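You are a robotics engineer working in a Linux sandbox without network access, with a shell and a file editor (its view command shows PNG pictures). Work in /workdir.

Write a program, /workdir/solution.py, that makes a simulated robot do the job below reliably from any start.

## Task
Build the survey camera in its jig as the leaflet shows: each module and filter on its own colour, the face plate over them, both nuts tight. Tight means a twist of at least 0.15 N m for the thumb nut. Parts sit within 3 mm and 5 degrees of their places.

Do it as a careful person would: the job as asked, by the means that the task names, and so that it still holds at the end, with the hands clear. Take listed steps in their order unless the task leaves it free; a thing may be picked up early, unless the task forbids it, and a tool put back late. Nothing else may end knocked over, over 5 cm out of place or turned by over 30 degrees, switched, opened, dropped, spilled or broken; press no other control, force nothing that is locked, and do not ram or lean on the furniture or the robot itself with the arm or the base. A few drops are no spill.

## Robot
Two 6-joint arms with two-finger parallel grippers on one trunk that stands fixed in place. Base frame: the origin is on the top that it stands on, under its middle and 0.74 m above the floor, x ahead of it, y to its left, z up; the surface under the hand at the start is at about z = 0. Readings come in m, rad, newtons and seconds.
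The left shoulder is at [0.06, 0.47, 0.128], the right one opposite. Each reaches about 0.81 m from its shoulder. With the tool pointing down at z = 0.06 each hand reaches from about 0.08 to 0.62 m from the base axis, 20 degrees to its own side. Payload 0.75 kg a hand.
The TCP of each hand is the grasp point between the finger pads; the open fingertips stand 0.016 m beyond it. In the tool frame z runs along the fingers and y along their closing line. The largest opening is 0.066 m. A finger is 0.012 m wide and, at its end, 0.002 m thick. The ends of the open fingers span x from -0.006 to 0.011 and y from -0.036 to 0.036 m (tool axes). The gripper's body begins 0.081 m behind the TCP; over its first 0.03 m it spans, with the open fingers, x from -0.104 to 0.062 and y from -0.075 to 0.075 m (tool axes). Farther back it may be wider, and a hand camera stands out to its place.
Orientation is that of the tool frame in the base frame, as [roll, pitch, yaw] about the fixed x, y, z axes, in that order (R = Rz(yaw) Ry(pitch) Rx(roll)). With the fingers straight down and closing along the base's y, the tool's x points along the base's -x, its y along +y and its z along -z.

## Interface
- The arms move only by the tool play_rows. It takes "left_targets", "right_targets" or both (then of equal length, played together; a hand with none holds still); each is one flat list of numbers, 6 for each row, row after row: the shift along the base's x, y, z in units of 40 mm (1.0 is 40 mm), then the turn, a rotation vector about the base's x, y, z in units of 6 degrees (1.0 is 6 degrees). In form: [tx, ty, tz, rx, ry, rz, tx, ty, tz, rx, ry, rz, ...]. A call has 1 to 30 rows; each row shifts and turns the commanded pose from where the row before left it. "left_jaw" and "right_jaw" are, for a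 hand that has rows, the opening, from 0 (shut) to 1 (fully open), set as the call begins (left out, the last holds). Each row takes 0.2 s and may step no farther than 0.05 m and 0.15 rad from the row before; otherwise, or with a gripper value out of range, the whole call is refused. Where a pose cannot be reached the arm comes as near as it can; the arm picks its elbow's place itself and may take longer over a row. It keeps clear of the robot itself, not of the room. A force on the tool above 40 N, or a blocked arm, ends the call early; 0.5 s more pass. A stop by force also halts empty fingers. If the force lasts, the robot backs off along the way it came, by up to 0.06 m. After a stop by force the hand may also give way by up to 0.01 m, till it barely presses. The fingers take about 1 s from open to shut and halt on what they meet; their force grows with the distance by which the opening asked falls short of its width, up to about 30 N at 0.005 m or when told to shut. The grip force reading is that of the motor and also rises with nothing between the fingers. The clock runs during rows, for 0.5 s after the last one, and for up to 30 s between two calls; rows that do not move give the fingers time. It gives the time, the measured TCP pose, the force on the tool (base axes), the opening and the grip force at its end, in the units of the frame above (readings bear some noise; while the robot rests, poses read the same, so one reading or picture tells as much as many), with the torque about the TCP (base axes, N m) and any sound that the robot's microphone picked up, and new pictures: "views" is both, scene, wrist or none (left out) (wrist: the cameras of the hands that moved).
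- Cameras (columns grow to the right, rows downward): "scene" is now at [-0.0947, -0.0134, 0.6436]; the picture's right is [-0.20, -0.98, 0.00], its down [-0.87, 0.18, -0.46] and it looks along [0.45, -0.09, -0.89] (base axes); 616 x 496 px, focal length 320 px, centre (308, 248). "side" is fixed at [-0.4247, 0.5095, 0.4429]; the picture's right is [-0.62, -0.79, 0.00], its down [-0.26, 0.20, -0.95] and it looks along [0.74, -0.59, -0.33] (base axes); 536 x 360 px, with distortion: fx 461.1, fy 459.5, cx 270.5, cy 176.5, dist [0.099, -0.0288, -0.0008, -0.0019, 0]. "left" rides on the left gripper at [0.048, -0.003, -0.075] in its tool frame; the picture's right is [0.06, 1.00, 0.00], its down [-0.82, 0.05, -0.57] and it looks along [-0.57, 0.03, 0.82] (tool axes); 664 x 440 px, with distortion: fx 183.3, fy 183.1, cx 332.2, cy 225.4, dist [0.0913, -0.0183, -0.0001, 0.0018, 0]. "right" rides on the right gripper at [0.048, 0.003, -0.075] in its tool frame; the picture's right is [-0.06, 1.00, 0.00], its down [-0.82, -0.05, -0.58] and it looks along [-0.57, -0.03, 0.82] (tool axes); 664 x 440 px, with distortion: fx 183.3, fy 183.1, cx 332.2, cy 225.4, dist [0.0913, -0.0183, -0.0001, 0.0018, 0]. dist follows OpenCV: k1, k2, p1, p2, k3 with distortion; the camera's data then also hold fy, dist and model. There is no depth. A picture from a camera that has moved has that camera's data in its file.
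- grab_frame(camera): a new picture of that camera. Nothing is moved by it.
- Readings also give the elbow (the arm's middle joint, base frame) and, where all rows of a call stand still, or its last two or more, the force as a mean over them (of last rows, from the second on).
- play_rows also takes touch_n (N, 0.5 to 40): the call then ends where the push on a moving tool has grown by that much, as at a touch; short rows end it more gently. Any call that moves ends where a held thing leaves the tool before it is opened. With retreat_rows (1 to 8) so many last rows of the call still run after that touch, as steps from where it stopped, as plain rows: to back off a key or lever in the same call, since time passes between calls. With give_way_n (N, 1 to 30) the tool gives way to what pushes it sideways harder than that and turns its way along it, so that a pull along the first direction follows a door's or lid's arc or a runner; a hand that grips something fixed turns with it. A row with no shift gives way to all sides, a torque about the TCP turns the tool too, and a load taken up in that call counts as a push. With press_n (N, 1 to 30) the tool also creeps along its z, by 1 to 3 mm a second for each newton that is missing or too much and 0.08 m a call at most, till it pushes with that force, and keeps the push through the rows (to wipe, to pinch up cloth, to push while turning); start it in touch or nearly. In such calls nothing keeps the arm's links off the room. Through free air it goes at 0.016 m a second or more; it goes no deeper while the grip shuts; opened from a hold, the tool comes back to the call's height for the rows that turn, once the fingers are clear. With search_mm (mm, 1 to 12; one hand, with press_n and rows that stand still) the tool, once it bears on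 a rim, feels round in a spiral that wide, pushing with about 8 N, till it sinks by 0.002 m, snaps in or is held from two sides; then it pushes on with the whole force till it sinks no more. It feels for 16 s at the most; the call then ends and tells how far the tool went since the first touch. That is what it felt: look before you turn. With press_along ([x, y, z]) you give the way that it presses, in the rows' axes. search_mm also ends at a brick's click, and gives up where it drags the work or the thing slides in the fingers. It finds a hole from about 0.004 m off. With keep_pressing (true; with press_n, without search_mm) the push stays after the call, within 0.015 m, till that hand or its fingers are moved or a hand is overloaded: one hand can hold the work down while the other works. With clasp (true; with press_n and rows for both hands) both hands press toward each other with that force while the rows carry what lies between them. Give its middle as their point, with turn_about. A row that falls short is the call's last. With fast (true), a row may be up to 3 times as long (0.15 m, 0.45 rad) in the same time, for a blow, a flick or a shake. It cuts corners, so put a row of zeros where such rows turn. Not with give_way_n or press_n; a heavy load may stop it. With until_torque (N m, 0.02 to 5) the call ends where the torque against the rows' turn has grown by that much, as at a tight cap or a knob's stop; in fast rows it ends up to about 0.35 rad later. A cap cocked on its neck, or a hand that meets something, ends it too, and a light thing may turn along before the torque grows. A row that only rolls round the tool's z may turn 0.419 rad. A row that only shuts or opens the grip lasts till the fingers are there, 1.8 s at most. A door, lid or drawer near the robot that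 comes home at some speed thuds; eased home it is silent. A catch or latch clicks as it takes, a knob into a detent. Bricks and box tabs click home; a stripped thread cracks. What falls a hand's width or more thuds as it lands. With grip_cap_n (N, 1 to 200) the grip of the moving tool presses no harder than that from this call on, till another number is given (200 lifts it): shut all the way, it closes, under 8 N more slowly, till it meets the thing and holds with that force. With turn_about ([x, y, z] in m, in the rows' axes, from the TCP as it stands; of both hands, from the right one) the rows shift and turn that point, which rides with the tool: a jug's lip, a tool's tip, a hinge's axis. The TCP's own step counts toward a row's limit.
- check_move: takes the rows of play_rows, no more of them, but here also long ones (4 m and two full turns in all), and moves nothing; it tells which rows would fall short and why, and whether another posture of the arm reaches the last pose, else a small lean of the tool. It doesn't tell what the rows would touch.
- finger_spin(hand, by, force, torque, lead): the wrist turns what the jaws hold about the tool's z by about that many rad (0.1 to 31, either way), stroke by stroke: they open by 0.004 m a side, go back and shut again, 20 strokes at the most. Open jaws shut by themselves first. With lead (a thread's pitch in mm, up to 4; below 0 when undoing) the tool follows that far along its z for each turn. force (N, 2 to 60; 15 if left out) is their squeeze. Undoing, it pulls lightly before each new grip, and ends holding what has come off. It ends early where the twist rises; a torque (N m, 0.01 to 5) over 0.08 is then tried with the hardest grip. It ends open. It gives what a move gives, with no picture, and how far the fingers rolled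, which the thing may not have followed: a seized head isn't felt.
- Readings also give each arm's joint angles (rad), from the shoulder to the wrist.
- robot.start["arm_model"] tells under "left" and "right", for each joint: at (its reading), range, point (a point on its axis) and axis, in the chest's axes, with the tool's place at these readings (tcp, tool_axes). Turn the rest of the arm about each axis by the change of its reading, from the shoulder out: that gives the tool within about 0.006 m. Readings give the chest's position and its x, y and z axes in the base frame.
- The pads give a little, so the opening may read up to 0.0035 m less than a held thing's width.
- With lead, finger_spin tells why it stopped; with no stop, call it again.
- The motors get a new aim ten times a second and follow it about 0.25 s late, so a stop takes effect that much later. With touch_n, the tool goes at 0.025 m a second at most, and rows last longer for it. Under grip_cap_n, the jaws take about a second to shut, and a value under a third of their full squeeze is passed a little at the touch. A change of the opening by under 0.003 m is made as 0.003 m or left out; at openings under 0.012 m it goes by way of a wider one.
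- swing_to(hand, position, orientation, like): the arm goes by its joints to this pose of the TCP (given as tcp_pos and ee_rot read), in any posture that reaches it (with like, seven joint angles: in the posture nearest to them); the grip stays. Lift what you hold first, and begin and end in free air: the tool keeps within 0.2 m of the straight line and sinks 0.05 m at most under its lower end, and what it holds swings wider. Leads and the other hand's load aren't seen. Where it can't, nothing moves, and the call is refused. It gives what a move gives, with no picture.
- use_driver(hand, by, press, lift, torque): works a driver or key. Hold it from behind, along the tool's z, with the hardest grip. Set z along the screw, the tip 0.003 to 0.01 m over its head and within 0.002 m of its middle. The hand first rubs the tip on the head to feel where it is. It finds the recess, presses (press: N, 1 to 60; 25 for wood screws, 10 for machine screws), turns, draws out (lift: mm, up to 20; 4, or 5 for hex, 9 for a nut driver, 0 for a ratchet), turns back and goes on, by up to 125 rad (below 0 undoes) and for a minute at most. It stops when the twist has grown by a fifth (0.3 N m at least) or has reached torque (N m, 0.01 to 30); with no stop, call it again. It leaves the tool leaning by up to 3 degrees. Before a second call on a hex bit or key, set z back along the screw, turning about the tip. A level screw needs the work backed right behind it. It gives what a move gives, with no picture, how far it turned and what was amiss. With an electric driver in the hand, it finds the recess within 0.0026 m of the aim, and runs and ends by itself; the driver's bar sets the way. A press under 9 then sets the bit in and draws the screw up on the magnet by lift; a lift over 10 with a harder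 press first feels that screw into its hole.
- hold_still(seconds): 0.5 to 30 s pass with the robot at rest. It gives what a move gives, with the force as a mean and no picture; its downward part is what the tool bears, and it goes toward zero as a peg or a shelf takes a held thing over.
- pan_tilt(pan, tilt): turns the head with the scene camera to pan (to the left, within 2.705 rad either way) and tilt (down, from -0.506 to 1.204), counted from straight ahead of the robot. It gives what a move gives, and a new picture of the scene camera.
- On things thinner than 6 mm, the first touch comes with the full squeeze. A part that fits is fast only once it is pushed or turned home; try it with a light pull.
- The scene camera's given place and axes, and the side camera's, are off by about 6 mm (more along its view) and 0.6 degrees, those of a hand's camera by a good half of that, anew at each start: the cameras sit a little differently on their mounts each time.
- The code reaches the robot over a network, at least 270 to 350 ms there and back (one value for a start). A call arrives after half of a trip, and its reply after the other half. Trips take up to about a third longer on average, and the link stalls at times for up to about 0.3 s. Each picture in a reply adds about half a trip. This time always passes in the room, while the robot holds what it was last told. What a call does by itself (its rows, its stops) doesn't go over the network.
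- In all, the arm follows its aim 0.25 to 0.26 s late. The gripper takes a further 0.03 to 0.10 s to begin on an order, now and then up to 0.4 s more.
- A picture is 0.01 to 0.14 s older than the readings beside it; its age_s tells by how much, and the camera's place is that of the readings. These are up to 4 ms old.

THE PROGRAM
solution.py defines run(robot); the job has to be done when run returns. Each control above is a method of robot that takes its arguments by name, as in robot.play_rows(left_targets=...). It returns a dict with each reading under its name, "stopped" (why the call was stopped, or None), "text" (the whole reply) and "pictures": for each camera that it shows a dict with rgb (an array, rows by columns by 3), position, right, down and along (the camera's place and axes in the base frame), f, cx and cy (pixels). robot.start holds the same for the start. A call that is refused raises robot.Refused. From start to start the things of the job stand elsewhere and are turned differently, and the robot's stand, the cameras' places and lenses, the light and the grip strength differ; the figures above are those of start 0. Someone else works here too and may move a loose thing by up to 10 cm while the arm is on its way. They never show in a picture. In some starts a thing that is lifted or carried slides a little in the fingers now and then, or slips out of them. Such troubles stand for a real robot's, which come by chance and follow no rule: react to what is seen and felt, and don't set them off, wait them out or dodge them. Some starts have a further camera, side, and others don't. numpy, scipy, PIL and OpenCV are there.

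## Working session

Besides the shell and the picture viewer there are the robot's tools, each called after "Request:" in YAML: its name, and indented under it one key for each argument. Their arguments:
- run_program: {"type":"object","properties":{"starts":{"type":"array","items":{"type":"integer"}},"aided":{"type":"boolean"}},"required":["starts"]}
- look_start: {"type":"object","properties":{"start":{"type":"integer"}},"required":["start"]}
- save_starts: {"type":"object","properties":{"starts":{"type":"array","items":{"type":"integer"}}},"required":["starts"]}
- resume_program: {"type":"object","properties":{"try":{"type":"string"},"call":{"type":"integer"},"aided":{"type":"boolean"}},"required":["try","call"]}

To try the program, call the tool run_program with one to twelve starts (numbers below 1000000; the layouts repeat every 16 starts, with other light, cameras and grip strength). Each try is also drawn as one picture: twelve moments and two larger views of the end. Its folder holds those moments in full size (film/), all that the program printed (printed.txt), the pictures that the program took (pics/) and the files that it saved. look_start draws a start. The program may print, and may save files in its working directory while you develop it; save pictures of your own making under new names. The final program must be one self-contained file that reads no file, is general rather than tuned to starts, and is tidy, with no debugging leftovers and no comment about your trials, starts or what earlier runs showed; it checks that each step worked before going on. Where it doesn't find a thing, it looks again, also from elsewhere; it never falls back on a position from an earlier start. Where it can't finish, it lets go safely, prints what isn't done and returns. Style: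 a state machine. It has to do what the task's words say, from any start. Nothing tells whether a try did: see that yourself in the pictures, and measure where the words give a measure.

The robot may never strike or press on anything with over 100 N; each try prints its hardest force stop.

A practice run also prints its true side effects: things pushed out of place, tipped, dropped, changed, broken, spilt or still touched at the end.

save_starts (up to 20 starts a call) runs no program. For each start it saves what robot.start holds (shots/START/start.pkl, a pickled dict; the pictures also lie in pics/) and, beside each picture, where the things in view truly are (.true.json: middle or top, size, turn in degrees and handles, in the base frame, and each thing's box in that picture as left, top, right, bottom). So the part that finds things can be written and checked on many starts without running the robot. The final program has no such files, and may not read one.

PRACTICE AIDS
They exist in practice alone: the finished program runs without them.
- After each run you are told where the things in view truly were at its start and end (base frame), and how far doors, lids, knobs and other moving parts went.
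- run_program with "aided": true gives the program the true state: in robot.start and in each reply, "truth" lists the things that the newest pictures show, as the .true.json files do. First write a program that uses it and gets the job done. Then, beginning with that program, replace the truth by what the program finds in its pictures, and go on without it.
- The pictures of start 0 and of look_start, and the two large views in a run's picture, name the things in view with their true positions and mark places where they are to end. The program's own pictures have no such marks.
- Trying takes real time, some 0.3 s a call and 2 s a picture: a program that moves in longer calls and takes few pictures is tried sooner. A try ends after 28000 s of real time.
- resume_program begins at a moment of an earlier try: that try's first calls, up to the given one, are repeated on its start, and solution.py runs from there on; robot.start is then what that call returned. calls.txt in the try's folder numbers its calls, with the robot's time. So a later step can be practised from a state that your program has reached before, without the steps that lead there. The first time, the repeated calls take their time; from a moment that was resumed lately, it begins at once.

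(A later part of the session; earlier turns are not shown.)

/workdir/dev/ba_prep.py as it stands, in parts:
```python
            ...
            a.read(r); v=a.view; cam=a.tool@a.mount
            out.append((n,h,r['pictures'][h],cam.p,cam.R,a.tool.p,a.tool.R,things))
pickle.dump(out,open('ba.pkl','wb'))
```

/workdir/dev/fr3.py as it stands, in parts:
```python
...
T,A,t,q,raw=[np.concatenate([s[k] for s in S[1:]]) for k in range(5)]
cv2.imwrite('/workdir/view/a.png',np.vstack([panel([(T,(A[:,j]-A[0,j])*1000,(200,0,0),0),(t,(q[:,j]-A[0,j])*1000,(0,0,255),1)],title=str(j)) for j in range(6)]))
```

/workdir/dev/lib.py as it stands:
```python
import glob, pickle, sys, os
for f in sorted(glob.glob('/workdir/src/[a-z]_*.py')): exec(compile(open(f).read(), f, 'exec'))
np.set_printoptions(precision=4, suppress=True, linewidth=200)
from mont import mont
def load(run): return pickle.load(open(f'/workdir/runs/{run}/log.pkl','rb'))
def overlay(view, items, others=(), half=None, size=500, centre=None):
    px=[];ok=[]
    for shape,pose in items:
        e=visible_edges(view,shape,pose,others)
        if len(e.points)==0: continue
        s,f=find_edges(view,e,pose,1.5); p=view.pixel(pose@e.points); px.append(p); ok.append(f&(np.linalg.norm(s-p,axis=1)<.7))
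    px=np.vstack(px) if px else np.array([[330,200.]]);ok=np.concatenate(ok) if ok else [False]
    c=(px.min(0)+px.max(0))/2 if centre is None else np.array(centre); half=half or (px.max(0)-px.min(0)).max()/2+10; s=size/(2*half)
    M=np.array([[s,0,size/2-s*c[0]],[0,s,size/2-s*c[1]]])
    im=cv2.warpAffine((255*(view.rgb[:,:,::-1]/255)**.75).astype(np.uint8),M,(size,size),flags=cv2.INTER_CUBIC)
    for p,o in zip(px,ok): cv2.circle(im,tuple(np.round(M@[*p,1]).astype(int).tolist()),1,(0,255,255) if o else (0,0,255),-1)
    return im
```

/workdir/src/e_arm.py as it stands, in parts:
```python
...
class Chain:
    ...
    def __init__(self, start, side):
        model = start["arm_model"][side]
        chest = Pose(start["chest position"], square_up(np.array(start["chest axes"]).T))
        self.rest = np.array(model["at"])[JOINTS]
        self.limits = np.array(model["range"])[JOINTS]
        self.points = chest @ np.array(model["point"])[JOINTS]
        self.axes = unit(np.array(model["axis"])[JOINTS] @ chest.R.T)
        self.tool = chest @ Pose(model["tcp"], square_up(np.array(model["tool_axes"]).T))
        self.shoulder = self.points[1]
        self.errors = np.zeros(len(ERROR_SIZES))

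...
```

Request:
run_program:
  starts: [32,33,34,35,36,37,38,39,40,41,42,43]
  aided: true

```text
start 32: the program ran to its end; ended at 17 s after 8 calls; force stops 0; side effects: none; picture: runs/019_start32/film.png
truly, at the start (base frame, m): blue camera module middle [0.323, 0.182, 0.02], turned -180.0 degrees; blue lens filter middle [0.164, -0.367, 0.009], turned 87.0 degrees; green camera module middle [0.38, 0.078, 0.02], turned 115.0 degrees; green lens filter middle [0.39, -0.016, 0.009], turned 14.0 degrees; red camera module middle [0.4, 0.196, 0.02], turned -83.0 degrees; red lens filter middle [0.222, -0.235, 0.009], turned -7.0 degrees; purple camera module middle [0.301, 0.337, 0.02], turned 11.0 degrees; purple lens filter middle [0.394, -0.323, 0.009], turned 44.0 degrees; face plate middle [0.329, -0.47, 0.013], turned 75.0 degrees; thumb nut middle [0.134, 0.025, 0.011], turned -76.0 degrees; thumb nut middle [0.236, 0.261, 0.011], turned -54.0 degrees; camera housing middle [0.288, -0.08, 0.032], turned -90.0 degrees; leaflet middle [0.567, -0.019, 0.133], turned -88.0 degrees; torch middle [0.663, 0.44, 0.022], turned -94.0 degrees
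truly, at the end (base frame, m): blue camera module middle [0.323, 0.182, 0.02], turned -180.0 degrees; blue lens filter middle [0.164, -0.367, 0.009], turned 87.0 degrees; green camera module middle [0.38, 0.078, 0.02], turned 115.0 degrees; green lens filter middle [0.39, -0.016, 0.009], turned 14.0 degrees; red camera module middle [0.4, 0.196, 0.02], turned -83.0 degrees; red lens filter middle [0.222, -0.235, 0.009], turned -7.0 degrees; purple camera module middle [0.301, 0.337, 0.02], turned 11.0 degrees; purple lens filter middle [0.394, -0.323, 0.009], turned 44.0 degrees; face plate middle [0.329, -0.47, 0.013], turned 75.0 degrees; thumb nut middle [0.134, 0.025, 0.011], turned -76.0 degrees; thumb nut middle [0.236, 0.261, 0.011], turned -54.0 degrees; torch middle [0.663, 0.44, 0.022], turned -94.0 degrees; camera housing middle [0.288, -0.08, 0.032], turned -90.0 degrees; tablet computer middle [0.663, -0.6, 0.004], turned -86.0 degrees

start 33: the program ran to its end; ended at 13 s after 8 calls; force stops 0; side effects: none; picture: runs/019_start33/film.png
truly, at the start (base frame, m): blue camera module middle [0.282, 0.289, 0.02], turned -112.0 degrees; blue lens filter middle [0.182, -0.06, 0.009], turned -144.0 degrees; green camera module middle [0.436, 0.458, 0.02], turned 170.0 degrees; green lens filter middle [0.342, -0.006, 0.009], turned 97.0 degrees; red camera module middle [0.286, 0.539, 0.02], turned 32.0 degrees; red lens filter middle [0.387, 0.077, 0.009], turned 31.0 degrees; purple camera module middle [0.443, 0.302, 0.02], turned -71.0 degrees; purple lens filter middle [0.28, -0.009, 0.009], turned -164.0 degrees; face plate middle [0.186, -0.289, 0.013], turned -124.0 degrees; thumb nut middle [0.33, 0.357, 0.011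], turned -5.0 degrees; thumb nut middle [0.075, 0.11, 0.011], turned 58.0 degrees; tablet computer middle [0.663, -0.4, 0.004], turned -86.0 degrees; camera housing middle [0.288, 0.12, 0.032], turned -90.0 degrees; power bank middle [0.663, -0.72, 0.008], turned -94.0 degrees
truly, at the end (base frame, m): blue camera module middle [0.282, 0.289, 0.02], turned -112.0 degrees; blue lens filter middle [0.182, -0.06, 0.009], turned -144.0 degrees; green camera module middle [0.436, 0.458, 0.02], turned 170.0 degrees; green lens filter middle [0.342, -0.006, 0.009], turned 97.0 degrees; red camera module middle [0.286, 0.539, 0.02], turned 32.0 degrees; red lens filter middle [0.387, 0.077, 0.009], turned 31.0 degrees; purple camera module middle [0.443, 0.302, 0.02], turned -71.0 degrees; purple lens filter middle [0.28, -0.009, 0.009], turned -164.0 degrees; face plate middle [0.186, -0.289, 0.013], turned -124.0 degrees; thumb nut middle [0.33, 0.357, 0.011], turned -5.0 degrees; thumb nut middle [0.075, 0.11, 0.011], turned 58.0 degrees; camera housing middle [0.288, 0.12, 0.032], turned -90.0 degrees; tablet computer middle [0.663, -0.4, 0.004], turned -86.0 degrees; torch middle [0.663, 0.64, 0.022], turned -94.0 degrees

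start 34: the program ran to its end; ended at 17 s after 8 calls; force stops 0; side effects: none; picture: runs/019_start34/film.png
truly, at the start (base frame, m): blue camera module middle [0.389, -0.177, 0.02], turned -180.0 degrees; blue lens filter middle [0.087, -0.054, 0.009], turned -117.0 degrees; green camera module middle [0.443, -0.028, 0.02], turned 53.0 degrees; green lens filter middle [0.375, -0.083, 0.009], turned 19.0 degrees; red camera module middle [0.146, 0.199, 0.02], turned 179.0 degrees; red lens filter middle [0.296, 0.109, 0.009], turned 138.0 degrees; purple camera module middle [0.102, 0.296, 0.02], turned 86.0 degrees; purple lens filter middle [0.286, -0.323, 0.009], turned -177.0 degrees; face plate middle [0.359, -0.431, 0.013], turned 175.0 degrees; thumb nut middle [0.455, 0.182, 0.011], turned 117.0 degrees; thumb nut middle [0.391, 0.194, 0.011], turned 36.0 degrees; camera housing middle [0.288, -0.08, 0.032], turned -90.0 degrees; leaflet middle [0.653, -0.136, 0.133], turned -90.0 degrees
truly, at the end (base frame, m): blue camera module middle [0.389, -0.177, 0.02], turned -180.0 degrees; blue lens filter middle [0.087, -0.054, 0.009], turned -117.0 degrees; green camera module middle [0.443, -0.028, 0.02], turned 53.0 degrees; green lens filter middle [0.375, -0.083, 0.009], turned 19.0 degrees; red camera module middle [0.146, 0.199, 0.02], turned 179.0 degrees; red lens filter middle [0.296, 0.109, 0.009], turned 138.0 degrees; purple camera module middle [0.102, 0.296, 0.02], turned 86.0 degrees; purple lens filter middle [0.286, -0.323, 0.009], turned -177.0 degrees; face plate middle [0.359, -0.431, 0.013], turned 175.0 degrees; thumb nut middle [0.455, 0.182, 0.011], turned 117.0 degrees; thumb nut middle [0.391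, 0.194, 0.011], turned 36.0 degrees; torch middle [0.663, 0.44, 0.022], turned -94.0 degrees; camera housing middle [0.288, -0.08, 0.032], turned -90.0 degrees; tablet computer middle [0.663, -0.6, 0.004], turned -86.0 degrees

start 35: the program ran to its end; ended at 16 s after 8 calls; force stops 0; side effects: none; picture: runs/019_start35/film.png
truly, at the start (base frame, m): blue camera module middle [0.321, 0.125, 0.02], turned 97.0 degrees; blue lens filter middle [0.178, -0.217, 0.009], turned -143.0 degrees; green camera module middle [0.148, 0.2, 0.02], turned 159.0 degrees; green lens filter middle [0.292, -0.401, 0.009], turned 71.0 degrees; red camera module middle [0.177, 0.303, 0.02], turned -96.0 degrees; red lens filter middle [0.056, -0.242, 0.009], turned -126.0 degrees; purple camera module middle [0.441, 0.027, 0.02], turned -62.0 degrees; purple lens filter middle [0.15, 0.052, 0.009], turned -58.0 degrees; face plate middle [0.417, -0.094, 0.013], turned -96.0 degrees; thumb nut middle [0.389, 0.296, 0.011], turned 85.0 degrees; thumb nut middle [0.121, 0.106, 0.011], turned 131.0 degrees; camera housing middle [0.288, -0.08, 0.032], turned -90.0 degrees; leaflet middle [0.66, -0.125, 0.133], turned -95.0 degrees; torch middle [0.663, 0.44, 0.022], turned -94.0 degrees
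truly, at the end (base frame, m): blue camera module middle [0.321, 0.125, 0.02], turned 97.0 degrees; blue lens filter middle [0.178, -0.217, 0.009], turned -143.0 degrees; green camera module middle [0.148, 0.2, 0.02], turned 159.0 degrees; green lens filter middle [0.292, -0.401, 0.009], turned 71.0 degrees; red camera module middle [0.177, 0.303, 0.02], turned -96.0 degrees; red lens filter middle [0.056, -0.242, 0.009], turned -126.0 degrees; purple camera module middle [0.441, 0.027, 0.02], turned -62.0 degrees; purple lens filter middle [0.15, 0.052, 0.009], turned -58.0 degrees; face plate middle [0.417, -0.094, 0.013], turned -96.0 degrees; thumb nut middle [0.389, 0.296, 0.011], turned 85.0 degrees; thumb nut middle [0.121, 0.106, 0.011], turned 131.0 degrees; torch middle [0.663, 0.44, 0.022], turned -94.0 degrees; camera housing middle [0.288, -0.08, 0.032], turned -90.0 degrees; tablet computer middle [0.663, -0.6, 0.004], turned -86.0 degrees

start 36: the program ran to its end; ended at 13 s after 8 calls; force stops 0; side effects: none; picture: runs/019_start36/film.png
truly, at the start (base frame, m): blue camera module middle [0.136, 0.086, 0.02], turned -6.0 degrees; blue lens filter middle [0.402, -0.002, 0.009], turned 34.0 degrees; green camera module middle [0.237, 0.265, 0.02], turned -104.0 degrees; green lens filter middle [0.458, -0.156, 0.009], turned 167.0 degrees; red camera module middle [0.321, 0.255, 0.02], turned 106.0 degrees; red lens filter middle [0.441, 0.071, 0.009], turned -166.0 degrees; purple camera module middle [0.233, 0.421, 0.02], turned -101.0 degrees; purple lens filter middle [0.311, -0.143, 0.009], turned 89.0 degrees; face plate middle [0.253, -0.362, 0.013], turned 11.0 degrees; thumb nut middle [0.285, 0.202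, 0.011], turned 61.0 degrees; thumb nut middle [0.158, 0.188, 0.011], turned 167.0 degrees; tablet computer middle [0.663, -0.5, 0.004], turned -86.0 degrees; camera housing middle [0.288, 0.02, 0.032], turned -90.0 degrees
truly, at the end (base frame, m): blue camera module middle [0.136, 0.086, 0.02], turned -6.0 degrees; blue lens filter middle [0.402, -0.002, 0.009], turned 34.0 degrees; green camera module middle [0.237, 0.265, 0.02], turned -104.0 degrees; green lens filter middle [0.458, -0.156, 0.009], turned 167.0 degrees; red camera module middle [0.321, 0.255, 0.02], turned 106.0 degrees; red lens filter middle [0.441, 0.071, 0.009], turned -166.0 degrees; purple camera module middle [0.233, 0.421, 0.02], turned -101.0 degrees; purple lens filter middle [0.311, -0.143, 0.009], turned 89.0 degrees; face plate middle [0.253, -0.362, 0.013], turned 11.0 degrees; thumb nut middle [0.285, 0.202, 0.011], turned 61.0 degrees; thumb nut middle [0.158, 0.188, 0.011], turned 167.0 degrees; torch middle [0.663, 0.54, 0.022], turned -94.0 degrees; tablet computer middle [0.663, -0.5, 0.004], turned -86.0 degrees

start 37: the program ran to its end; ended at 13 s after 8 calls; force stops 0; side effects: none; picture: runs/019_start37/film.png
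truly, at the start (base frame, m): blue camera module middle [0.363, 0.36, 0.02], turned 113.0 degrees; blue lens filter middle [0.413, 0.098, 0.009], turned 66.0 degrees; green camera module middle [0.16, 0.114, 0.02], turned 74.0 degrees; green lens filter middle [0.406, -0.001, 0.009], turned -77.0 degrees; red camera module middle [0.482, 0.187, 0.02], turned 77.0 degrees; red lens filter middle [0.483, -0.063, 0.009], turned 88.0 degrees; purple camera module middle [0.233, 0.367, 0.02], turned 84.0 degrees; purple lens filter middle [0.241, -0.143, 0.009], turned 166.0 degrees; face plate middle [0.198, -0.272, 0.013], turned 162.0 degrees; thumb nut middle [0.386, 0.204, 0.011], turned -79.0 degrees; thumb nut middle [0.274, 0.229, 0.011], turned 57.0 degrees; tablet computer middle [0.663, -0.5, 0.004], turned -86.0 degrees; camera housing middle [0.288, 0.02, 0.032], turned -90.0 degrees
truly, at the end (base frame, m): blue camera module middle [0.363, 0.36, 0.02], turned 113.0 degrees; blue lens filter middle [0.413, 0.098, 0.009], turned 66.0 degrees; green camera module middle [0.16, 0.114, 0.02], turned 74.0 degrees; green lens filter middle [0.406, -0.001, 0.009], turned -77.0 degrees; red camera module middle [0.482, 0.187, 0.02], turned 77.0 degrees; red lens filter middle [0.483, -0.063, 0.009], turned 88.0 degrees; purple camera module middle [0.233, 0.367, 0.02], turned 84.0 degrees; purple lens filter middle [0.241, -0.143, 0.009], turned 166.0 degrees; face plate middle [0.198, -0.272, 0.013], turned 162.0 degrees; thumb nut middle [0.386, 0.204, 0.011], turned -79.0 degrees; thumb nut middle [0.274, 0.229, 0.011], turned 57.0 degrees; torch middle [0.663, 0.54, 0.022], turned -94.0 degrees; tablet computer middle [0.663, -0.5, 0.004], turned -86.0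 degrees

start 38: the program ran to its end; ended at 14 s after 8 calls; force stops 0; side effects: none; picture: runs/019_start38/film.png
truly, at the start (base frame, m): blue camera module middle [0.486, 0.225, 0.02], turned 162.0 degrees; blue lens filter middle [0.368, -0.097, 0.009], turned -158.0 degrees; green camera module middle [0.355, 0.137, 0.02], turned 52.0 degrees; green lens filter middle [0.305, -0.22, 0.009], turned -17.0 degrees; red camera module middle [0.38, 0.303, 0.02], turned -179.0 degrees; red lens filter middle [0.417, 0.053, 0.009], turned -30.0 degrees; purple camera module middle [0.145, 0.163, 0.02], turned -171.0 degrees; purple lens filter middle [0.255, -0.121, 0.009], turned -148.0 degrees; face plate middle [0.175, -0.318, 0.013], turned -37.0 degrees; thumb nut middle [0.278, 0.199, 0.011], turned 100.0 degrees; thumb nut middle [0.193, 0.371, 0.011], turned 164.0 degrees; tablet computer middle [0.663, -0.5, 0.004], turned -86.0 degrees; camera housing middle [0.288, 0.02, 0.032], turned -90.0 degrees; leaflet middle [0.637, -0.119, 0.133], turned -99.0 degrees
truly, at the end (base frame, m): blue camera module middle [0.486, 0.225, 0.02], turned 162.0 degrees; blue lens filter middle [0.368, -0.097, 0.009], turned -158.0 degrees; green camera module middle [0.355, 0.137, 0.02], turned 52.0 degrees; green lens filter middle [0.305, -0.22, 0.009], turned -17.0 degrees; red camera module middle [0.38, 0.303, 0.02], turned -179.0 degrees; red lens filter middle [0.417, 0.053, 0.009], turned -30.0 degrees; purple camera module middle [0.145, 0.163, 0.02], turned -171.0 degrees; purple lens filter middle [0.255, -0.121, 0.009], turned -148.0 degrees; face plate middle [0.175, -0.318, 0.013], turned -37.0 degrees; thumb nut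 middle [0.278, 0.199, 0.011], turned 100.0 degrees; thumb nut middle [0.193, 0.371, 0.011], turned 164.0 degrees; torch middle [0.663, 0.54, 0.022], turned -94.0 degrees; tablet computer middle [0.663, -0.5, 0.004], turned -86.0 degrees

start 39: the program ran to its end; ended at 16 s after 8 calls; force stops 0; side effects: none; picture: runs/019_start39/film.png
truly, at the start (base frame, m): blue camera module middle [0.382, 0.364, 0.02], turned 126.0 degrees; blue lens filter middle [0.286, -0.304, 0.009], turned 17.0 degrees; green camera module middle [0.38, 0.058, 0.02], turned 2.0 degrees; green lens filter middle [0.263, -0.102, 0.009], turned 28.0 degrees; red camera module middle [0.418, 0.199, 0.02], turned -20.0 degrees; red lens filter middle [0.352, 0.16, 0.009], turned 158.0 degrees; purple camera module middle [0.276, 0.168, 0.02], turned -119.0 degrees; purple lens filter middle [0.322, -0.204, 0.009], turned 146.0 degrees; face plate middle [0.045, -0.153, 0.013], turned -152.0 degrees; thumb nut middle [0.196, 0.296, 0.011], turned 160.0 degrees; thumb nut middle [0.095, 0.248, 0.011], turned -97.0 degrees; camera housing middle [0.238, 0.02, 0.032], turned -90.0 degrees; leaflet middle [0.573, -0.04, 0.133], turned -84.0 degrees; torch middle [0.613, 0.54, 0.022], turned -94.0 degrees
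truly, at the end (base frame, m): blue camera module middle [0.382, 0.364, 0.02], turned 126.0 degrees; blue lens filter middle [0.286, -0.304, 0.009], turned 17.0 degrees; green camera module middle [0.38, 0.058, 0.02], turned 2.0 degrees; green lens filter middle [0.263, -0.102, 0.009], turned 28.0 degrees; red camera module middle [0.418, 0.199, 0.02], turned -20.0 degrees; red lens filter middle [0.352, 0.16, 0.009], turned 158.0 degrees; purple camera module middle [0.276, 0.168, 0.02], turned -119.0 degrees; purple lens filter middle [0.322, -0.204, 0.009], turned 146.0 degrees; face plate middle [0.045, -0.153, 0.013], turned -152.0 degrees; thumb nut middle [0.196, 0.296, 0.011], turned 160.0 degrees; thumb nut middle [0.095, 0.248, 0.011], turned -97.0 degrees; torch middle [0.613, 0.54, 0.022], turned -94.0 degrees; tablet computer middle [0.613, -0.5, 0.004], turned -86.0 degrees

start 40: the program ran to its end; ended at 17 s after 8 calls; force stops 0; side effects: none; picture: runs/019_start40/film.png
truly, at the start (base frame, m): blue camera module middle [0.296, 0.213, 0.02], turned -125.0 degrees; blue lens filter middle [0.357, -0.131, 0.009], turned 92.0 degrees; green camera module middle [0.309, 0.298, 0.02], turned -106.0 degrees; green lens filter middle [0.397, 0.025, 0.009], turned 44.0 degrees; red camera module middle [0.185, 0.047, 0.02], turned 90.0 degrees; red lens filter middle [0.47, -0.024, 0.009], turned 0.0 degrees; purple camera module middle [0.083, 0.255, 0.02], turned 140.0 degrees; purple lens filter middle [0.149, -0.222, 0.009], turned 126.0 degrees; face plate middle [0.346, -0.387, 0.013], turned -24.0 degrees; thumb nut middle [0.285, 0.142, 0.011], turned -81.0 degrees; thumb nut middle [0.208, 0.226, 0.011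], turned -16.0 degrees; camera housing middle [0.288, 0.02, 0.032], turned -90.0 degrees; leaflet middle [0.613, -0.061, 0.133], turned -95.0 degrees
truly, at the end (base frame, m): blue camera module middle [0.296, 0.213, 0.02], turned -125.0 degrees; blue lens filter middle [0.357, -0.131, 0.009], turned 92.0 degrees; green camera module middle [0.309, 0.298, 0.02], turned -106.0 degrees; green lens filter middle [0.397, 0.025, 0.009], turned 44.0 degrees; red camera module middle [0.185, 0.047, 0.02], turned 90.0 degrees; red lens filter middle [0.47, -0.024, 0.009], turned 0.0 degrees; purple camera module middle [0.083, 0.255, 0.02], turned 140.0 degrees; purple lens filter middle [0.149, -0.222, 0.009], turned 126.0 degrees; face plate middle [0.346, -0.387, 0.013], turned -24.0 degrees; thumb nut middle [0.285, 0.142, 0.011], turned -81.0 degrees; thumb nut middle [0.208, 0.226, 0.011], turned -16.0 degrees; torch middle [0.663, 0.54, 0.022], turned -94.0 degrees; tablet computer middle [0.663, -0.5, 0.004], turned -86.0 degrees

start 41: the program ran to its end; ended at 17 s after 8 calls; force stops 0; side effects: none; picture: runs/019_start41/film.png
truly, at the start (base frame, m): blue camera module middle [0.4, 0.108, 0.02], turned 99.0 degrees; blue lens filter middle [0.164, 0.084, 0.009], turned 86.0 degrees; green camera module middle [0.335, 0.272, 0.02], turned -77.0 degrees; green lens filter middle [0.264, -0.184, 0.009], turned 44.0 degrees; red camera module middle [0.319, 0.181, 0.02], turned -162.0 degrees; red lens filter middle [0.213, -0.101, 0.009], turned -151.0 degrees; purple camera module middle [0.415, 0.302, 0.02], turned 29.0 degrees; purple lens filter middle [0.273, -0.106, 0.009], turned 5.0 degrees; face plate middle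 [0.276, -0.393, 0.013], turned 170.0 degrees; thumb nut middle [0.196, 0.167, 0.011], turned -120.0 degrees; thumb nut middle [0.396, 0.179, 0.011], turned 171.0 degrees; camera housing middle [0.288, 0.02, 0.032], turned -90.0 degrees; leaflet middle [0.635, -0.096, 0.133], turned -103.0 degrees; torch middle [0.663, 0.54, 0.022], turned -94.0 degrees
truly, at the end (base frame, m): blue camera module middle [0.4, 0.108, 0.02], turned 99.0 degrees; blue lens filter middle [0.164, 0.084, 0.009], turned 86.0 degrees; green camera module middle [0.335, 0.272, 0.02], turned -77.0 degrees; green lens filter middle [0.264, -0.184, 0.009], turned 44.0 degrees; red camera module middle [0.319, 0.181, 0.02], turned -162.0 degrees; red lens filter middle [0.213, -0.101, 0.009], turned -151.0 degrees; purple camera module middle [0.415, 0.302, 0.02], turned 29.0 degrees; purple lens filter middle [0.273, -0.106, 0.009], turned 5.0 degrees; face plate middle [0.276, -0.393, 0.013], turned 170.0 degrees; thumb nut middle [0.196, 0.167, 0.011], turned -120.0 degrees; thumb nut middle [0.396, 0.179, 0.011], turned 171.0 degrees; torch middle [0.663, 0.54, 0.022], turned -94.0 degrees; tablet computer middle [0.663, -0.5, 0.004], turned -86.0 degrees

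start 42: the program ran to its end; ended at 12 s after 8 calls; force stops 0; side effects: none; picture: runs/019_start42/film.png
truly, at the start (base frame, m): blue camera module middle [0.3, 0.259, 0.02], turned -95.0 degrees; blue lens filter middle [0.186, 0.109, 0.009], turned -63.0 degrees; green camera module middle [0.45, 0.226, 0.02], turned -87.0 degrees; green lens filter middle [0.321, -0.048, 0.009], turned -144.0 degrees; red camera module middle [0.435, 0.122, 0.02], turned -4.0 degrees; red lens filter middle [0.1, -0.052, 0.009], turned 82.0 degrees; purple camera module middle [0.424, 0.454, 0.02], turned -165.0 degrees; purple lens filter middle [0.074, -0.182, 0.009], turned -10.0 degrees; face plate middle [0.392, -0.272, 0.013], turned -116.0 degrees; thumb nut middle [0.026, 0.314, 0.011], turned 121.0 degrees; thumb nut middle [0.236, 0.265, 0.011], turned -95.0 degrees; tablet computer middle [0.663, -0.45, 0.004], turned -86.0 degrees; torch middle [0.663, 0.59, 0.022], turned -94.0 degrees; power bank middle [0.663, -0.77, 0.008], turned -94.0 degrees
truly, at the end (base frame, m): blue camera module middle [0.3, 0.259, 0.02], turned -95.0 degrees; blue lens filter middle [0.186, 0.109, 0.009], turned -63.0 degrees; green camera module middle [0.45, 0.226, 0.02], turned -87.0 degrees; green lens filter middle [0.321, -0.048, 0.009], turned -144.0 degrees; red camera module middle [0.435, 0.122, 0.02], turned -4.0 degrees; red lens filter middle [0.1, -0.052, 0.009], turned 82.0 degrees; purple camera module middle [0.424, 0.454, 0.02], turned -165.0 degrees; purple lens filter middle [0.074, -0.182, 0.009], turned -10.0 degrees; face plate middle [0.392, -0.272, 0.013], turned -116.0 degrees; thumb nut middle [0.026, 0.314, 0.011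], turned 121.0 degrees; thumb nut middle [0.236, 0.265, 0.011], turned -95.0 degrees; tablet computer middle [0.663, -0.45, 0.004], turned -86.0 degrees; torch middle [0.663, 0.59, 0.022], turned -94.0 degrees; camera housing middle [0.288, 0.07, 0.032], turned -90.0 degrees

start 43: the program ran to its end; ended at 12 s after 8 calls; force stops 0; side effects: none; picture: runs/019_start43/film.png
truly, at the start (base frame, m): blue camera module middle [0.225, 0.234, 0.02], turned 21.0 degrees; blue lens filter middle [0.329, 0.022, 0.009], turned -63.0 degrees; green camera module middle [0.352, 0.365, 0.02], turned -71.0 degrees; green lens filter middle [0.106, -0.139, 0.009], turned 101.0 degrees; red camera module middle [0.317, 0.135, 0.02], turned -67.0 degrees; red lens filter middle [0.125, 0.009, 0.009], turned -58.0 degrees; purple camera module middle [0.173, 0.23, 0.02], turned 93.0 degrees; purple lens filter middle [0.375, -0.146, 0.009], turned -82.0 degrees; face plate middle [0.226, -0.197, 0.013], turned 91.0 degrees; thumb nut middle [0.354, 0.264, 0.011], turned 97.0 degrees; thumb nut middle [0.044, 0.256, 0.011], turned -12.0 degrees; tablet computer middle [0.613, -0.5, 0.004], turned -86.0 degrees; torch middle [0.613, 0.54, 0.022], turned -94.0 degrees
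truly, at the end (base frame, m): blue camera module middle [0.225, 0.234, 0.02], turned 21.0 degrees; blue lens filter middle [0.329, 0.022, 0.009], turned -63.0 degrees; green camera module middle [0.352, 0.365, 0.02], turned -71.0 degrees; green lens filter middle [0.106, -0.139, 0.009], turned 101.0 degrees; red camera module middle [0.317, 0.135, 0.02], turned -67.0 degrees; red lens filter middle [0.125, 0.009, 0.009], turned -58.0 degrees; purple camera module middle [0.173, 0.23, 0.02], turned 93.0 degrees; purple lens filter middle [0.375, -0.146, 0.009], turned -82.0 degrees; face plate middle [0.226, -0.197, 0.013], turned 91.0 degrees; thumb nut middle [0.354, 0.264, 0.011], turned 97.0 degrees; thumb nut middle [0.044, 0.256, 0.011], turned -12.0 degrees; torch middle [0.613, 0.54, 0.022], turned -94.0 degrees; tablet computer middle [0.613, -0.5, 0.004], turned -86.0 degrees
```

```bash
cd /workdir; cat runs/019*/say.txt; ls -la --time-style=full-iso runs/019*/log.pkl | cut -c30-
```

```text
[0.3384, 0.2468, 0.2238] [0.2876, -0.0385, 0.2512] [3.135, -0.007, -3.142] [-3.129, -0.007, -3.14]
[0.3336, 0.3618, 0.3159] [0.396, -0.4699, 0.2043] [3.138, -0.007, 3.142] [3.14, -0.011, -3.138]
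[0.3315, 0.1253, 0.2223] [0.2755, -0.0892, 0.2786] [3.131, -0.007, 3.14] [-3.131, -0.007, -3.14]
[0.3895, 0.3361, 0.2231] [0.3493, -0.0612, 0.2214] [3.136, -0.009, 3.142] [-3.131, -0.007, -3.14]
[0.2706, 0.3193, 0.3392] [0.396, -0.4702, 0.2047] [3.138, -0.007, 3.141] [-3.14, -0.009, -3.138]
[0.2968, 0.2954, 0.2785] [0.3957, -0.4697, 0.2048] [3.137, -0.007, -3.141] [-3.14, -0.01, 3.14]
[0.2966, 0.2959, 0.3096] [0.396, -0.4694, 0.2046] [3.137, -0.007, 3.141] [3.14, -0.01, 3.14]
[0.3399, 0.4031, 0.3097] [0.2896, -0.008, 0.2206] [3.14, -0.009, 3.14] [-3.128, -0.007, -3.14]
[0.3025, 0.2899, 0.3196] [0.2899, -0.0103, 0.2209] [3.138, -0.004, -3.14] [-3.128, -0.007, -3.14]
[0.4105, 0.278, 0.2232] [0.2897, -0.0102, 0.2214] [3.134, -0.009, -3.141] [-3.129, -0.005, -3.14]
[0.3686, 0.4318, 0.2839] [0.3959, -0.47, 0.2043] [3.141, -0.009, 3.14] [-3.14, -0.01, -3.138]
[0.3182, 0.4682, 0.3164] [0.3958, -0.4702, 0.2047] [-3.141, -0.005, 3.14] [-3.14, -0.01, -3.138]
766 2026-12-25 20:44:16.550313796 +0000 runs/019_start32/log.pkl
743 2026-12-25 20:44:12.515870304 +0000 runs/019_start33/log.pkl
573 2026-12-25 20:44:16.344337528 +0000 runs/019_start34/log.pkl
800 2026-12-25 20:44:50.787871918 +0000 runs/019_start35/log.pkl
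085 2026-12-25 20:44:12.567870306 +0000 runs/019_start36/log.pkl
034 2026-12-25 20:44:29.372399017 +0000 runs/019_start37/log.pkl
189 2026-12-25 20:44:33.419871185 +0000 runs/019_start38/log.pkl
234 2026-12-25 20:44:50.712930721 +0000 runs/019_start39/log.pkl
066 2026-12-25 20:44:50.023871886 +0000 runs/019_start40/log.pkl
247 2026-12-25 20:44:54.392956323 +0000 runs/019_start41/log.pkl
794 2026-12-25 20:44:33.030149543 +0000 runs/019_start42/log.pkl
098 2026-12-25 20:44:31.439871102 +0000 runs/019_start43/log.pkl
```

Request:
run_program:
  starts: [44,45,46,47]
  aided: true

```text
start 44: the program ran to its end; ended at 11 s after 8 calls; force stops 0; side effects: none; picture: runs/020_start44/film.png
truly, at the start (base frame, m): blue camera module middle [0.126, 0.145, 0.02], turned 153.0 degrees; blue lens filter middle [0.375, -0.151, 0.009], turned -45.0 degrees; green camera module middle [0.196, 0.208, 0.02], turned 45.0 degrees; green lens filter middle [0.214, -0.19, 0.009], turned -114.0 degrees; red camera module middle [0.272, 0.34, 0.02], turned 47.0 degrees; red lens filter middle [0.301, 0.168, 0.009], turned 36.0 degrees; purple camera module middle [0.026, 0.214, 0.02], turned -50.0 degrees; purple lens filter middle [0.316, -0.109, 0.009], turned 9.0 degrees; face plate middle [0.315, -0.357, 0.013], turned -120.0 degrees; thumb nut middle [0.348, 0.446, 0.011], turned 167.0 degrees; thumb nut middle [0.408, 0.368, 0.011], turned 86.0 degrees; tablet computer middle [0.663, -0.5, 0.004], turned -86.0 degrees; torch middle [0.663, 0.54, 0.022], turned -94.0 degrees
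truly, at the end (base frame, m): blue camera module middle [0.126, 0.145, 0.02], turned 153.0 degrees; blue lens filter middle [0.375, -0.151, 0.009], turned -45.0 degrees; green camera module middle [0.196, 0.208, 0.02], turned 45.0 degrees; green lens filter middle [0.214, -0.19, 0.009], turned -114.0 degrees; red camera module middle [0.272, 0.34, 0.02], turned 47.0 degrees; red lens filter middle [0.301, 0.168, 0.009], turned 36.0 degrees; purple camera module middle [0.026, 0.214, 0.02], turned -50.0 degrees; purple lens filter middle [0.316, -0.109, 0.009], turned 9.0 degrees; face plate middle [0.315, -0.357, 0.013], turned -120.0 degrees; thumb nut middle [0.348, 0.446, 0.011], turned 167.0 degrees; thumb nut middle [0.408, 0.368, 0.011], turned 86.0 degrees; torch middle [0.663, 0.54, 0.022], turned -94.0 degrees; tablet computer middle [0.663, -0.5, 0.004], turned -86.0 degrees

start 45: the program ran to its end; ended at 17 s after 8 calls; force stops 0; side effects: none; picture: runs/020_start45/film.png
truly, at the start (base frame, m): blue camera module middle [0.293, 0.197, 0.02], turned 65.0 degrees; blue lens filter middle [0.169, 0.035, 0.009], turned -119.0 degrees; green camera module middle [0.389, 0.065, 0.02], turned -144.0 degrees; green lens filter middle [0.261, -0.222, 0.009], turned -10.0 degrees; red camera module middle [0.288, 0.311, 0.02], turned 29.0 degrees; red lens filter middle [0.267, -0.136, 0.009], turned -144.0 degrees; purple camera module middle [0.149, 0.299, 0.02], turned 50.0 degrees; purple lens filter middle [0.197, -0.09, 0.009], turned -132.0 degrees; face plate middle [0.377, -0.376, 0.013], turned 48.0 degrees; thumb nut middle [0.181, 0.103, 0.011], turned 70.0 degrees; thumb nut middle [0.139, 0.15, 0.011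], turned 149.0 degrees; camera housing middle [0.288, 0.02, 0.032], turned -90.0 degrees; leaflet middle [0.577, 0.069, 0.133], turned -94.0 degrees
truly, at the end (base frame, m): blue camera module middle [0.293, 0.197, 0.02], turned 65.0 degrees; blue lens filter middle [0.169, 0.035, 0.009], turned -119.0 degrees; green camera module middle [0.389, 0.065, 0.02], turned -144.0 degrees; green lens filter middle [0.261, -0.222, 0.009], turned -10.0 degrees; red camera module middle [0.288, 0.311, 0.02], turned 29.0 degrees; red lens filter middle [0.267, -0.136, 0.009], turned -144.0 degrees; purple camera module middle [0.149, 0.299, 0.02], turned 50.0 degrees; purple lens filter middle [0.197, -0.09, 0.009], turned -132.0 degrees; face plate middle [0.377, -0.376, 0.013], turned 48.0 degrees; thumb nut middle [0.181, 0.103, 0.011], turned 70.0 degrees; thumb nut middle [0.139, 0.15, 0.011], turned 149.0 degrees; torch middle [0.663, 0.54, 0.022], turned -94.0 degrees; tablet computer middle [0.663, -0.5, 0.004], turned -86.0 degrees

start 46: the program ran to its end; ended at 13 s after 8 calls; force stops 0; side effects: none; picture: runs/020_start46/film.png
truly, at the start (base frame, m): blue camera module middle [0.35, 0.368, 0.02], turned -69.0 degrees; blue lens filter middle [0.37, -0.329, 0.009], turned -42.0 degrees; green camera module middle [0.395, -0.036, 0.02], turned 77.0 degrees; green lens filter middle [0.345, -0.186, 0.009], turned 19.0 degrees; red camera module middle [0.3, 0.251, 0.02], turned -172.0 degrees; red lens filter middle [0.375, 0.169, 0.009], turned -94.0 degrees; purple camera module middle [0.302, 0.191, 0.02], turned -115.0 degrees; purple lens filter middle [0.183, -0.039, 0.009], turned -124.0 degrees; face plate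 middle [0.185, -0.242, 0.013], turned 114.0 degrees; thumb nut middle [0.109, 0.178, 0.011], turned 35.0 degrees; thumb nut middle [0.209, 0.415, 0.011], turned 27.0 degrees; tablet computer middle [0.663, -0.45, 0.004], turned -86.0 degrees; camera housing middle [0.288, 0.07, 0.032], turned -90.0 degrees; power bank middle [0.663, -0.77, 0.008], turned -94.0 degrees; leaflet middle [0.563, 0.067, 0.133], turned -83.0 degrees
truly, at the end (base frame, m): blue camera module middle [0.35, 0.368, 0.02], turned -69.0 degrees; blue lens filter middle [0.37, -0.329, 0.009], turned -42.0 degrees; green camera module middle [0.395, -0.036, 0.02], turned 77.0 degrees; green lens filter middle [0.345, -0.186, 0.009], turned 19.0 degrees; red camera module middle [0.3, 0.251, 0.02], turned -172.0 degrees; red lens filter middle [0.375, 0.169, 0.009], turned -94.0 degrees; purple camera module middle [0.302, 0.191, 0.02], turned -115.0 degrees; purple lens filter middle [0.183, -0.039, 0.009], turned -124.0 degrees; face plate middle [0.185, -0.242, 0.013], turned 114.0 degrees; thumb nut middle [0.109, 0.178, 0.011], turned 35.0 degrees; thumb nut middle [0.209, 0.415, 0.011], turned 27.0 degrees; tablet computer middle [0.663, -0.45, 0.004], turned -86.0 degrees; torch middle [0.663, 0.59, 0.022], turned -94.0 degrees; camera housing middle [0.288, 0.07, 0.032], turned -90.0 degrees

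start 47: the program ran to its end; ended at 17 s after 8 calls; force stops 0; side effects: none; picture: runs/020_start47/film.png
truly, at the start (base frame, m): blue camera module middle [0.47, 0.178, 0.02], turned 166.0 degrees; blue lens filter middle [0.082, -0.147, 0.009], turned 8.0 degrees; green camera module middle [0.417, 0.013, 0.02], turned -176.0 degrees; green lens filter middle [0.398, 0.101, 0.009], turned -167.0 degrees; red camera module middle [0.443, 0.377, 0.02], turned 86.0 degrees; red lens filter middle [0.297, 0.197, 0.009], turned -175.0 degrees; purple camera module middle [0.308, 0.288, 0.02], turned -161.0 degrees; purple lens filter middle [0.205, -0.011, 0.009], turned 86.0 degrees; face plate middle [0.296, -0.344, 0.013], turned 176.0 degrees; thumb nut middle [0.24, 0.3, 0.011], turned -39.0 degrees; thumb nut middle [0.113, 0.065, 0.011], turned -5.0 degrees; camera housing middle [0.288, 0.02, 0.032], turned -90.0 degrees; leaflet middle [0.634, 0.097, 0.133], turned -99.0 degrees; torch middle [0.663, 0.54, 0.022], turned -94.0 degrees
truly, at the end (base frame, m): blue camera module middle [0.47, 0.178, 0.02], turned 166.0 degrees; blue lens filter middle [0.082, -0.147, 0.009], turned 8.0 degrees; green camera module middle [0.417, 0.013, 0.02], turned -176.0 degrees; green lens filter middle [0.398, 0.101, 0.009], turned -167.0 degrees; red camera module middle [0.443, 0.377, 0.02], turned 86.0 degrees; red lens filter middle [0.297, 0.197, 0.009], turned -175.0 degrees; purple camera module middle [0.308, 0.288, 0.02], turned -161.0 degrees; purple lens filter middle [0.205, -0.011, 0.009], turned 86.0 degrees; face plate middle [0.296, -0.344, 0.013], turned 176.0 degrees; thumb nut middle [0.24, 0.3, 0.011], turned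 -39.0 degrees; thumb nut middle [0.113, 0.065, 0.011], turned -5.0 degrees; torch middle [0.663, 0.54, 0.022], turned -94.0 degrees; tablet computer middle [0.663, -0.5, 0.004], turned -86.0 degrees
```

```bash
cd /workdir/dev && cat > t.py <<'EOF'
from lib import *
ims=[]
for d in sorted(glob.glob('/workdir/runs/019*')+glob.glob('/workdir/runs/020*')):
    L=load(os.path.basename(d)); p=L[0]['pictures']['scene']; print(d[-2:],p['rgb'].shape,round(p['f']),p.get('age_s'),np.round(p['position'],3),np.round(p['along'],3),np.round(L[1]['pictures']['scene']['along'],3), p.get('dist'))
    im=cv2.resize(np.ascontiguousarray(p['rgb'][:400,:,::-1]),(462,300),interpolation=cv2.INTER_AREA); cv2.putText(im,d[-2:],(3,14),0,.5,(0,255,255)); ims.append(im)
cv2.imwrite('/workdir/view/a.png',np.vstack([np.hstack(ims[i:i+4]) for i in range(0,len(ims),4)]))
EOF
python3 t.py
```

```text
32 (496, 616, 3) 241 0.038 [-0.094 -0.     0.643] [ 0.454 -0.001 -0.891] [ 0.454 -0.001 -0.891] None
33 (496, 616, 3) 305 0.028 [-0.094 -0.     0.643] [ 0.453 -0.    -0.892] [ 0.453 -0.    -0.892] None
34 (496, 616, 3) 278 0.103 [-0.094 -0.     0.643] [ 0.453 -0.    -0.892] [ 0.453 -0.    -0.892] None
35 (496, 616, 3) 282 0.094 [-0.094  0.     0.643] [ 0.453  0.    -0.892] [ 0.453  0.    -0.892] None
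36 (496, 616, 3) 233 0.037 [-0.094 -0.     0.643] [ 0.454 -0.    -0.891] [ 0.454 -0.    -0.891] None
37 (496, 616, 3) 278 0.041 [-0.094  0.     0.643] [ 0.455  0.    -0.891] [ 0.455  0.    -0.891] None
38 (496, 616, 3) 244 0.138 [-0.094 -0.     0.643] [ 0.455 -0.001 -0.89 ] [ 0.455 -0.001 -0.89 ] None
39 (496, 616, 3) 313 0.028 [-0.094 -0.     0.643] [ 0.453 -0.    -0.892] [ 0.453 -0.    -0.892] None
40 (496, 616, 3) 296 0.042 [-0.094 -0.     0.643] [ 0.453 -0.    -0.892] [ 0.453 -0.    -0.892] None
41 (496, 616, 3) 310 0.118 [-0.094 -0.     0.643] [ 0.455 -0.    -0.89 ] [ 0.455 -0.    -0.89 ] None
42 (496, 616, 3) 318 0.097 [-0.094  0.     0.643] [ 0.453  0.    -0.892] [ 0.453  0.    -0.892] None
43 (496, 616, 3) 256 0.106 [-0.094  0.     0.643] [ 0.456  0.001 -0.89 ] [ 0.456  0.001 -0.89 ] None
44 (496, 616, 3) 245 0.032 [-0.094  0.     0.643] [ 0.453  0.001 -0.891] [ 0.453  0.001 -0.891] None
45 (496, 616, 3) 238 0.029 [-0.094 -0.     0.643] [ 0.454  0.    -0.891] [ 0.454  0.    -0.891] None
46 (496, 616, 3) 292 0.092 [-0.094 -0.     0.643] [ 0.454 -0.    -0.891] [ 0.454 -0.    -0.891] None
47 (496, 616, 3) 296 0.024 [-0.094 -0.     0.643] [ 0.454 -0.    -0.891] [ 0.454 -0.    -0.891] None
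```

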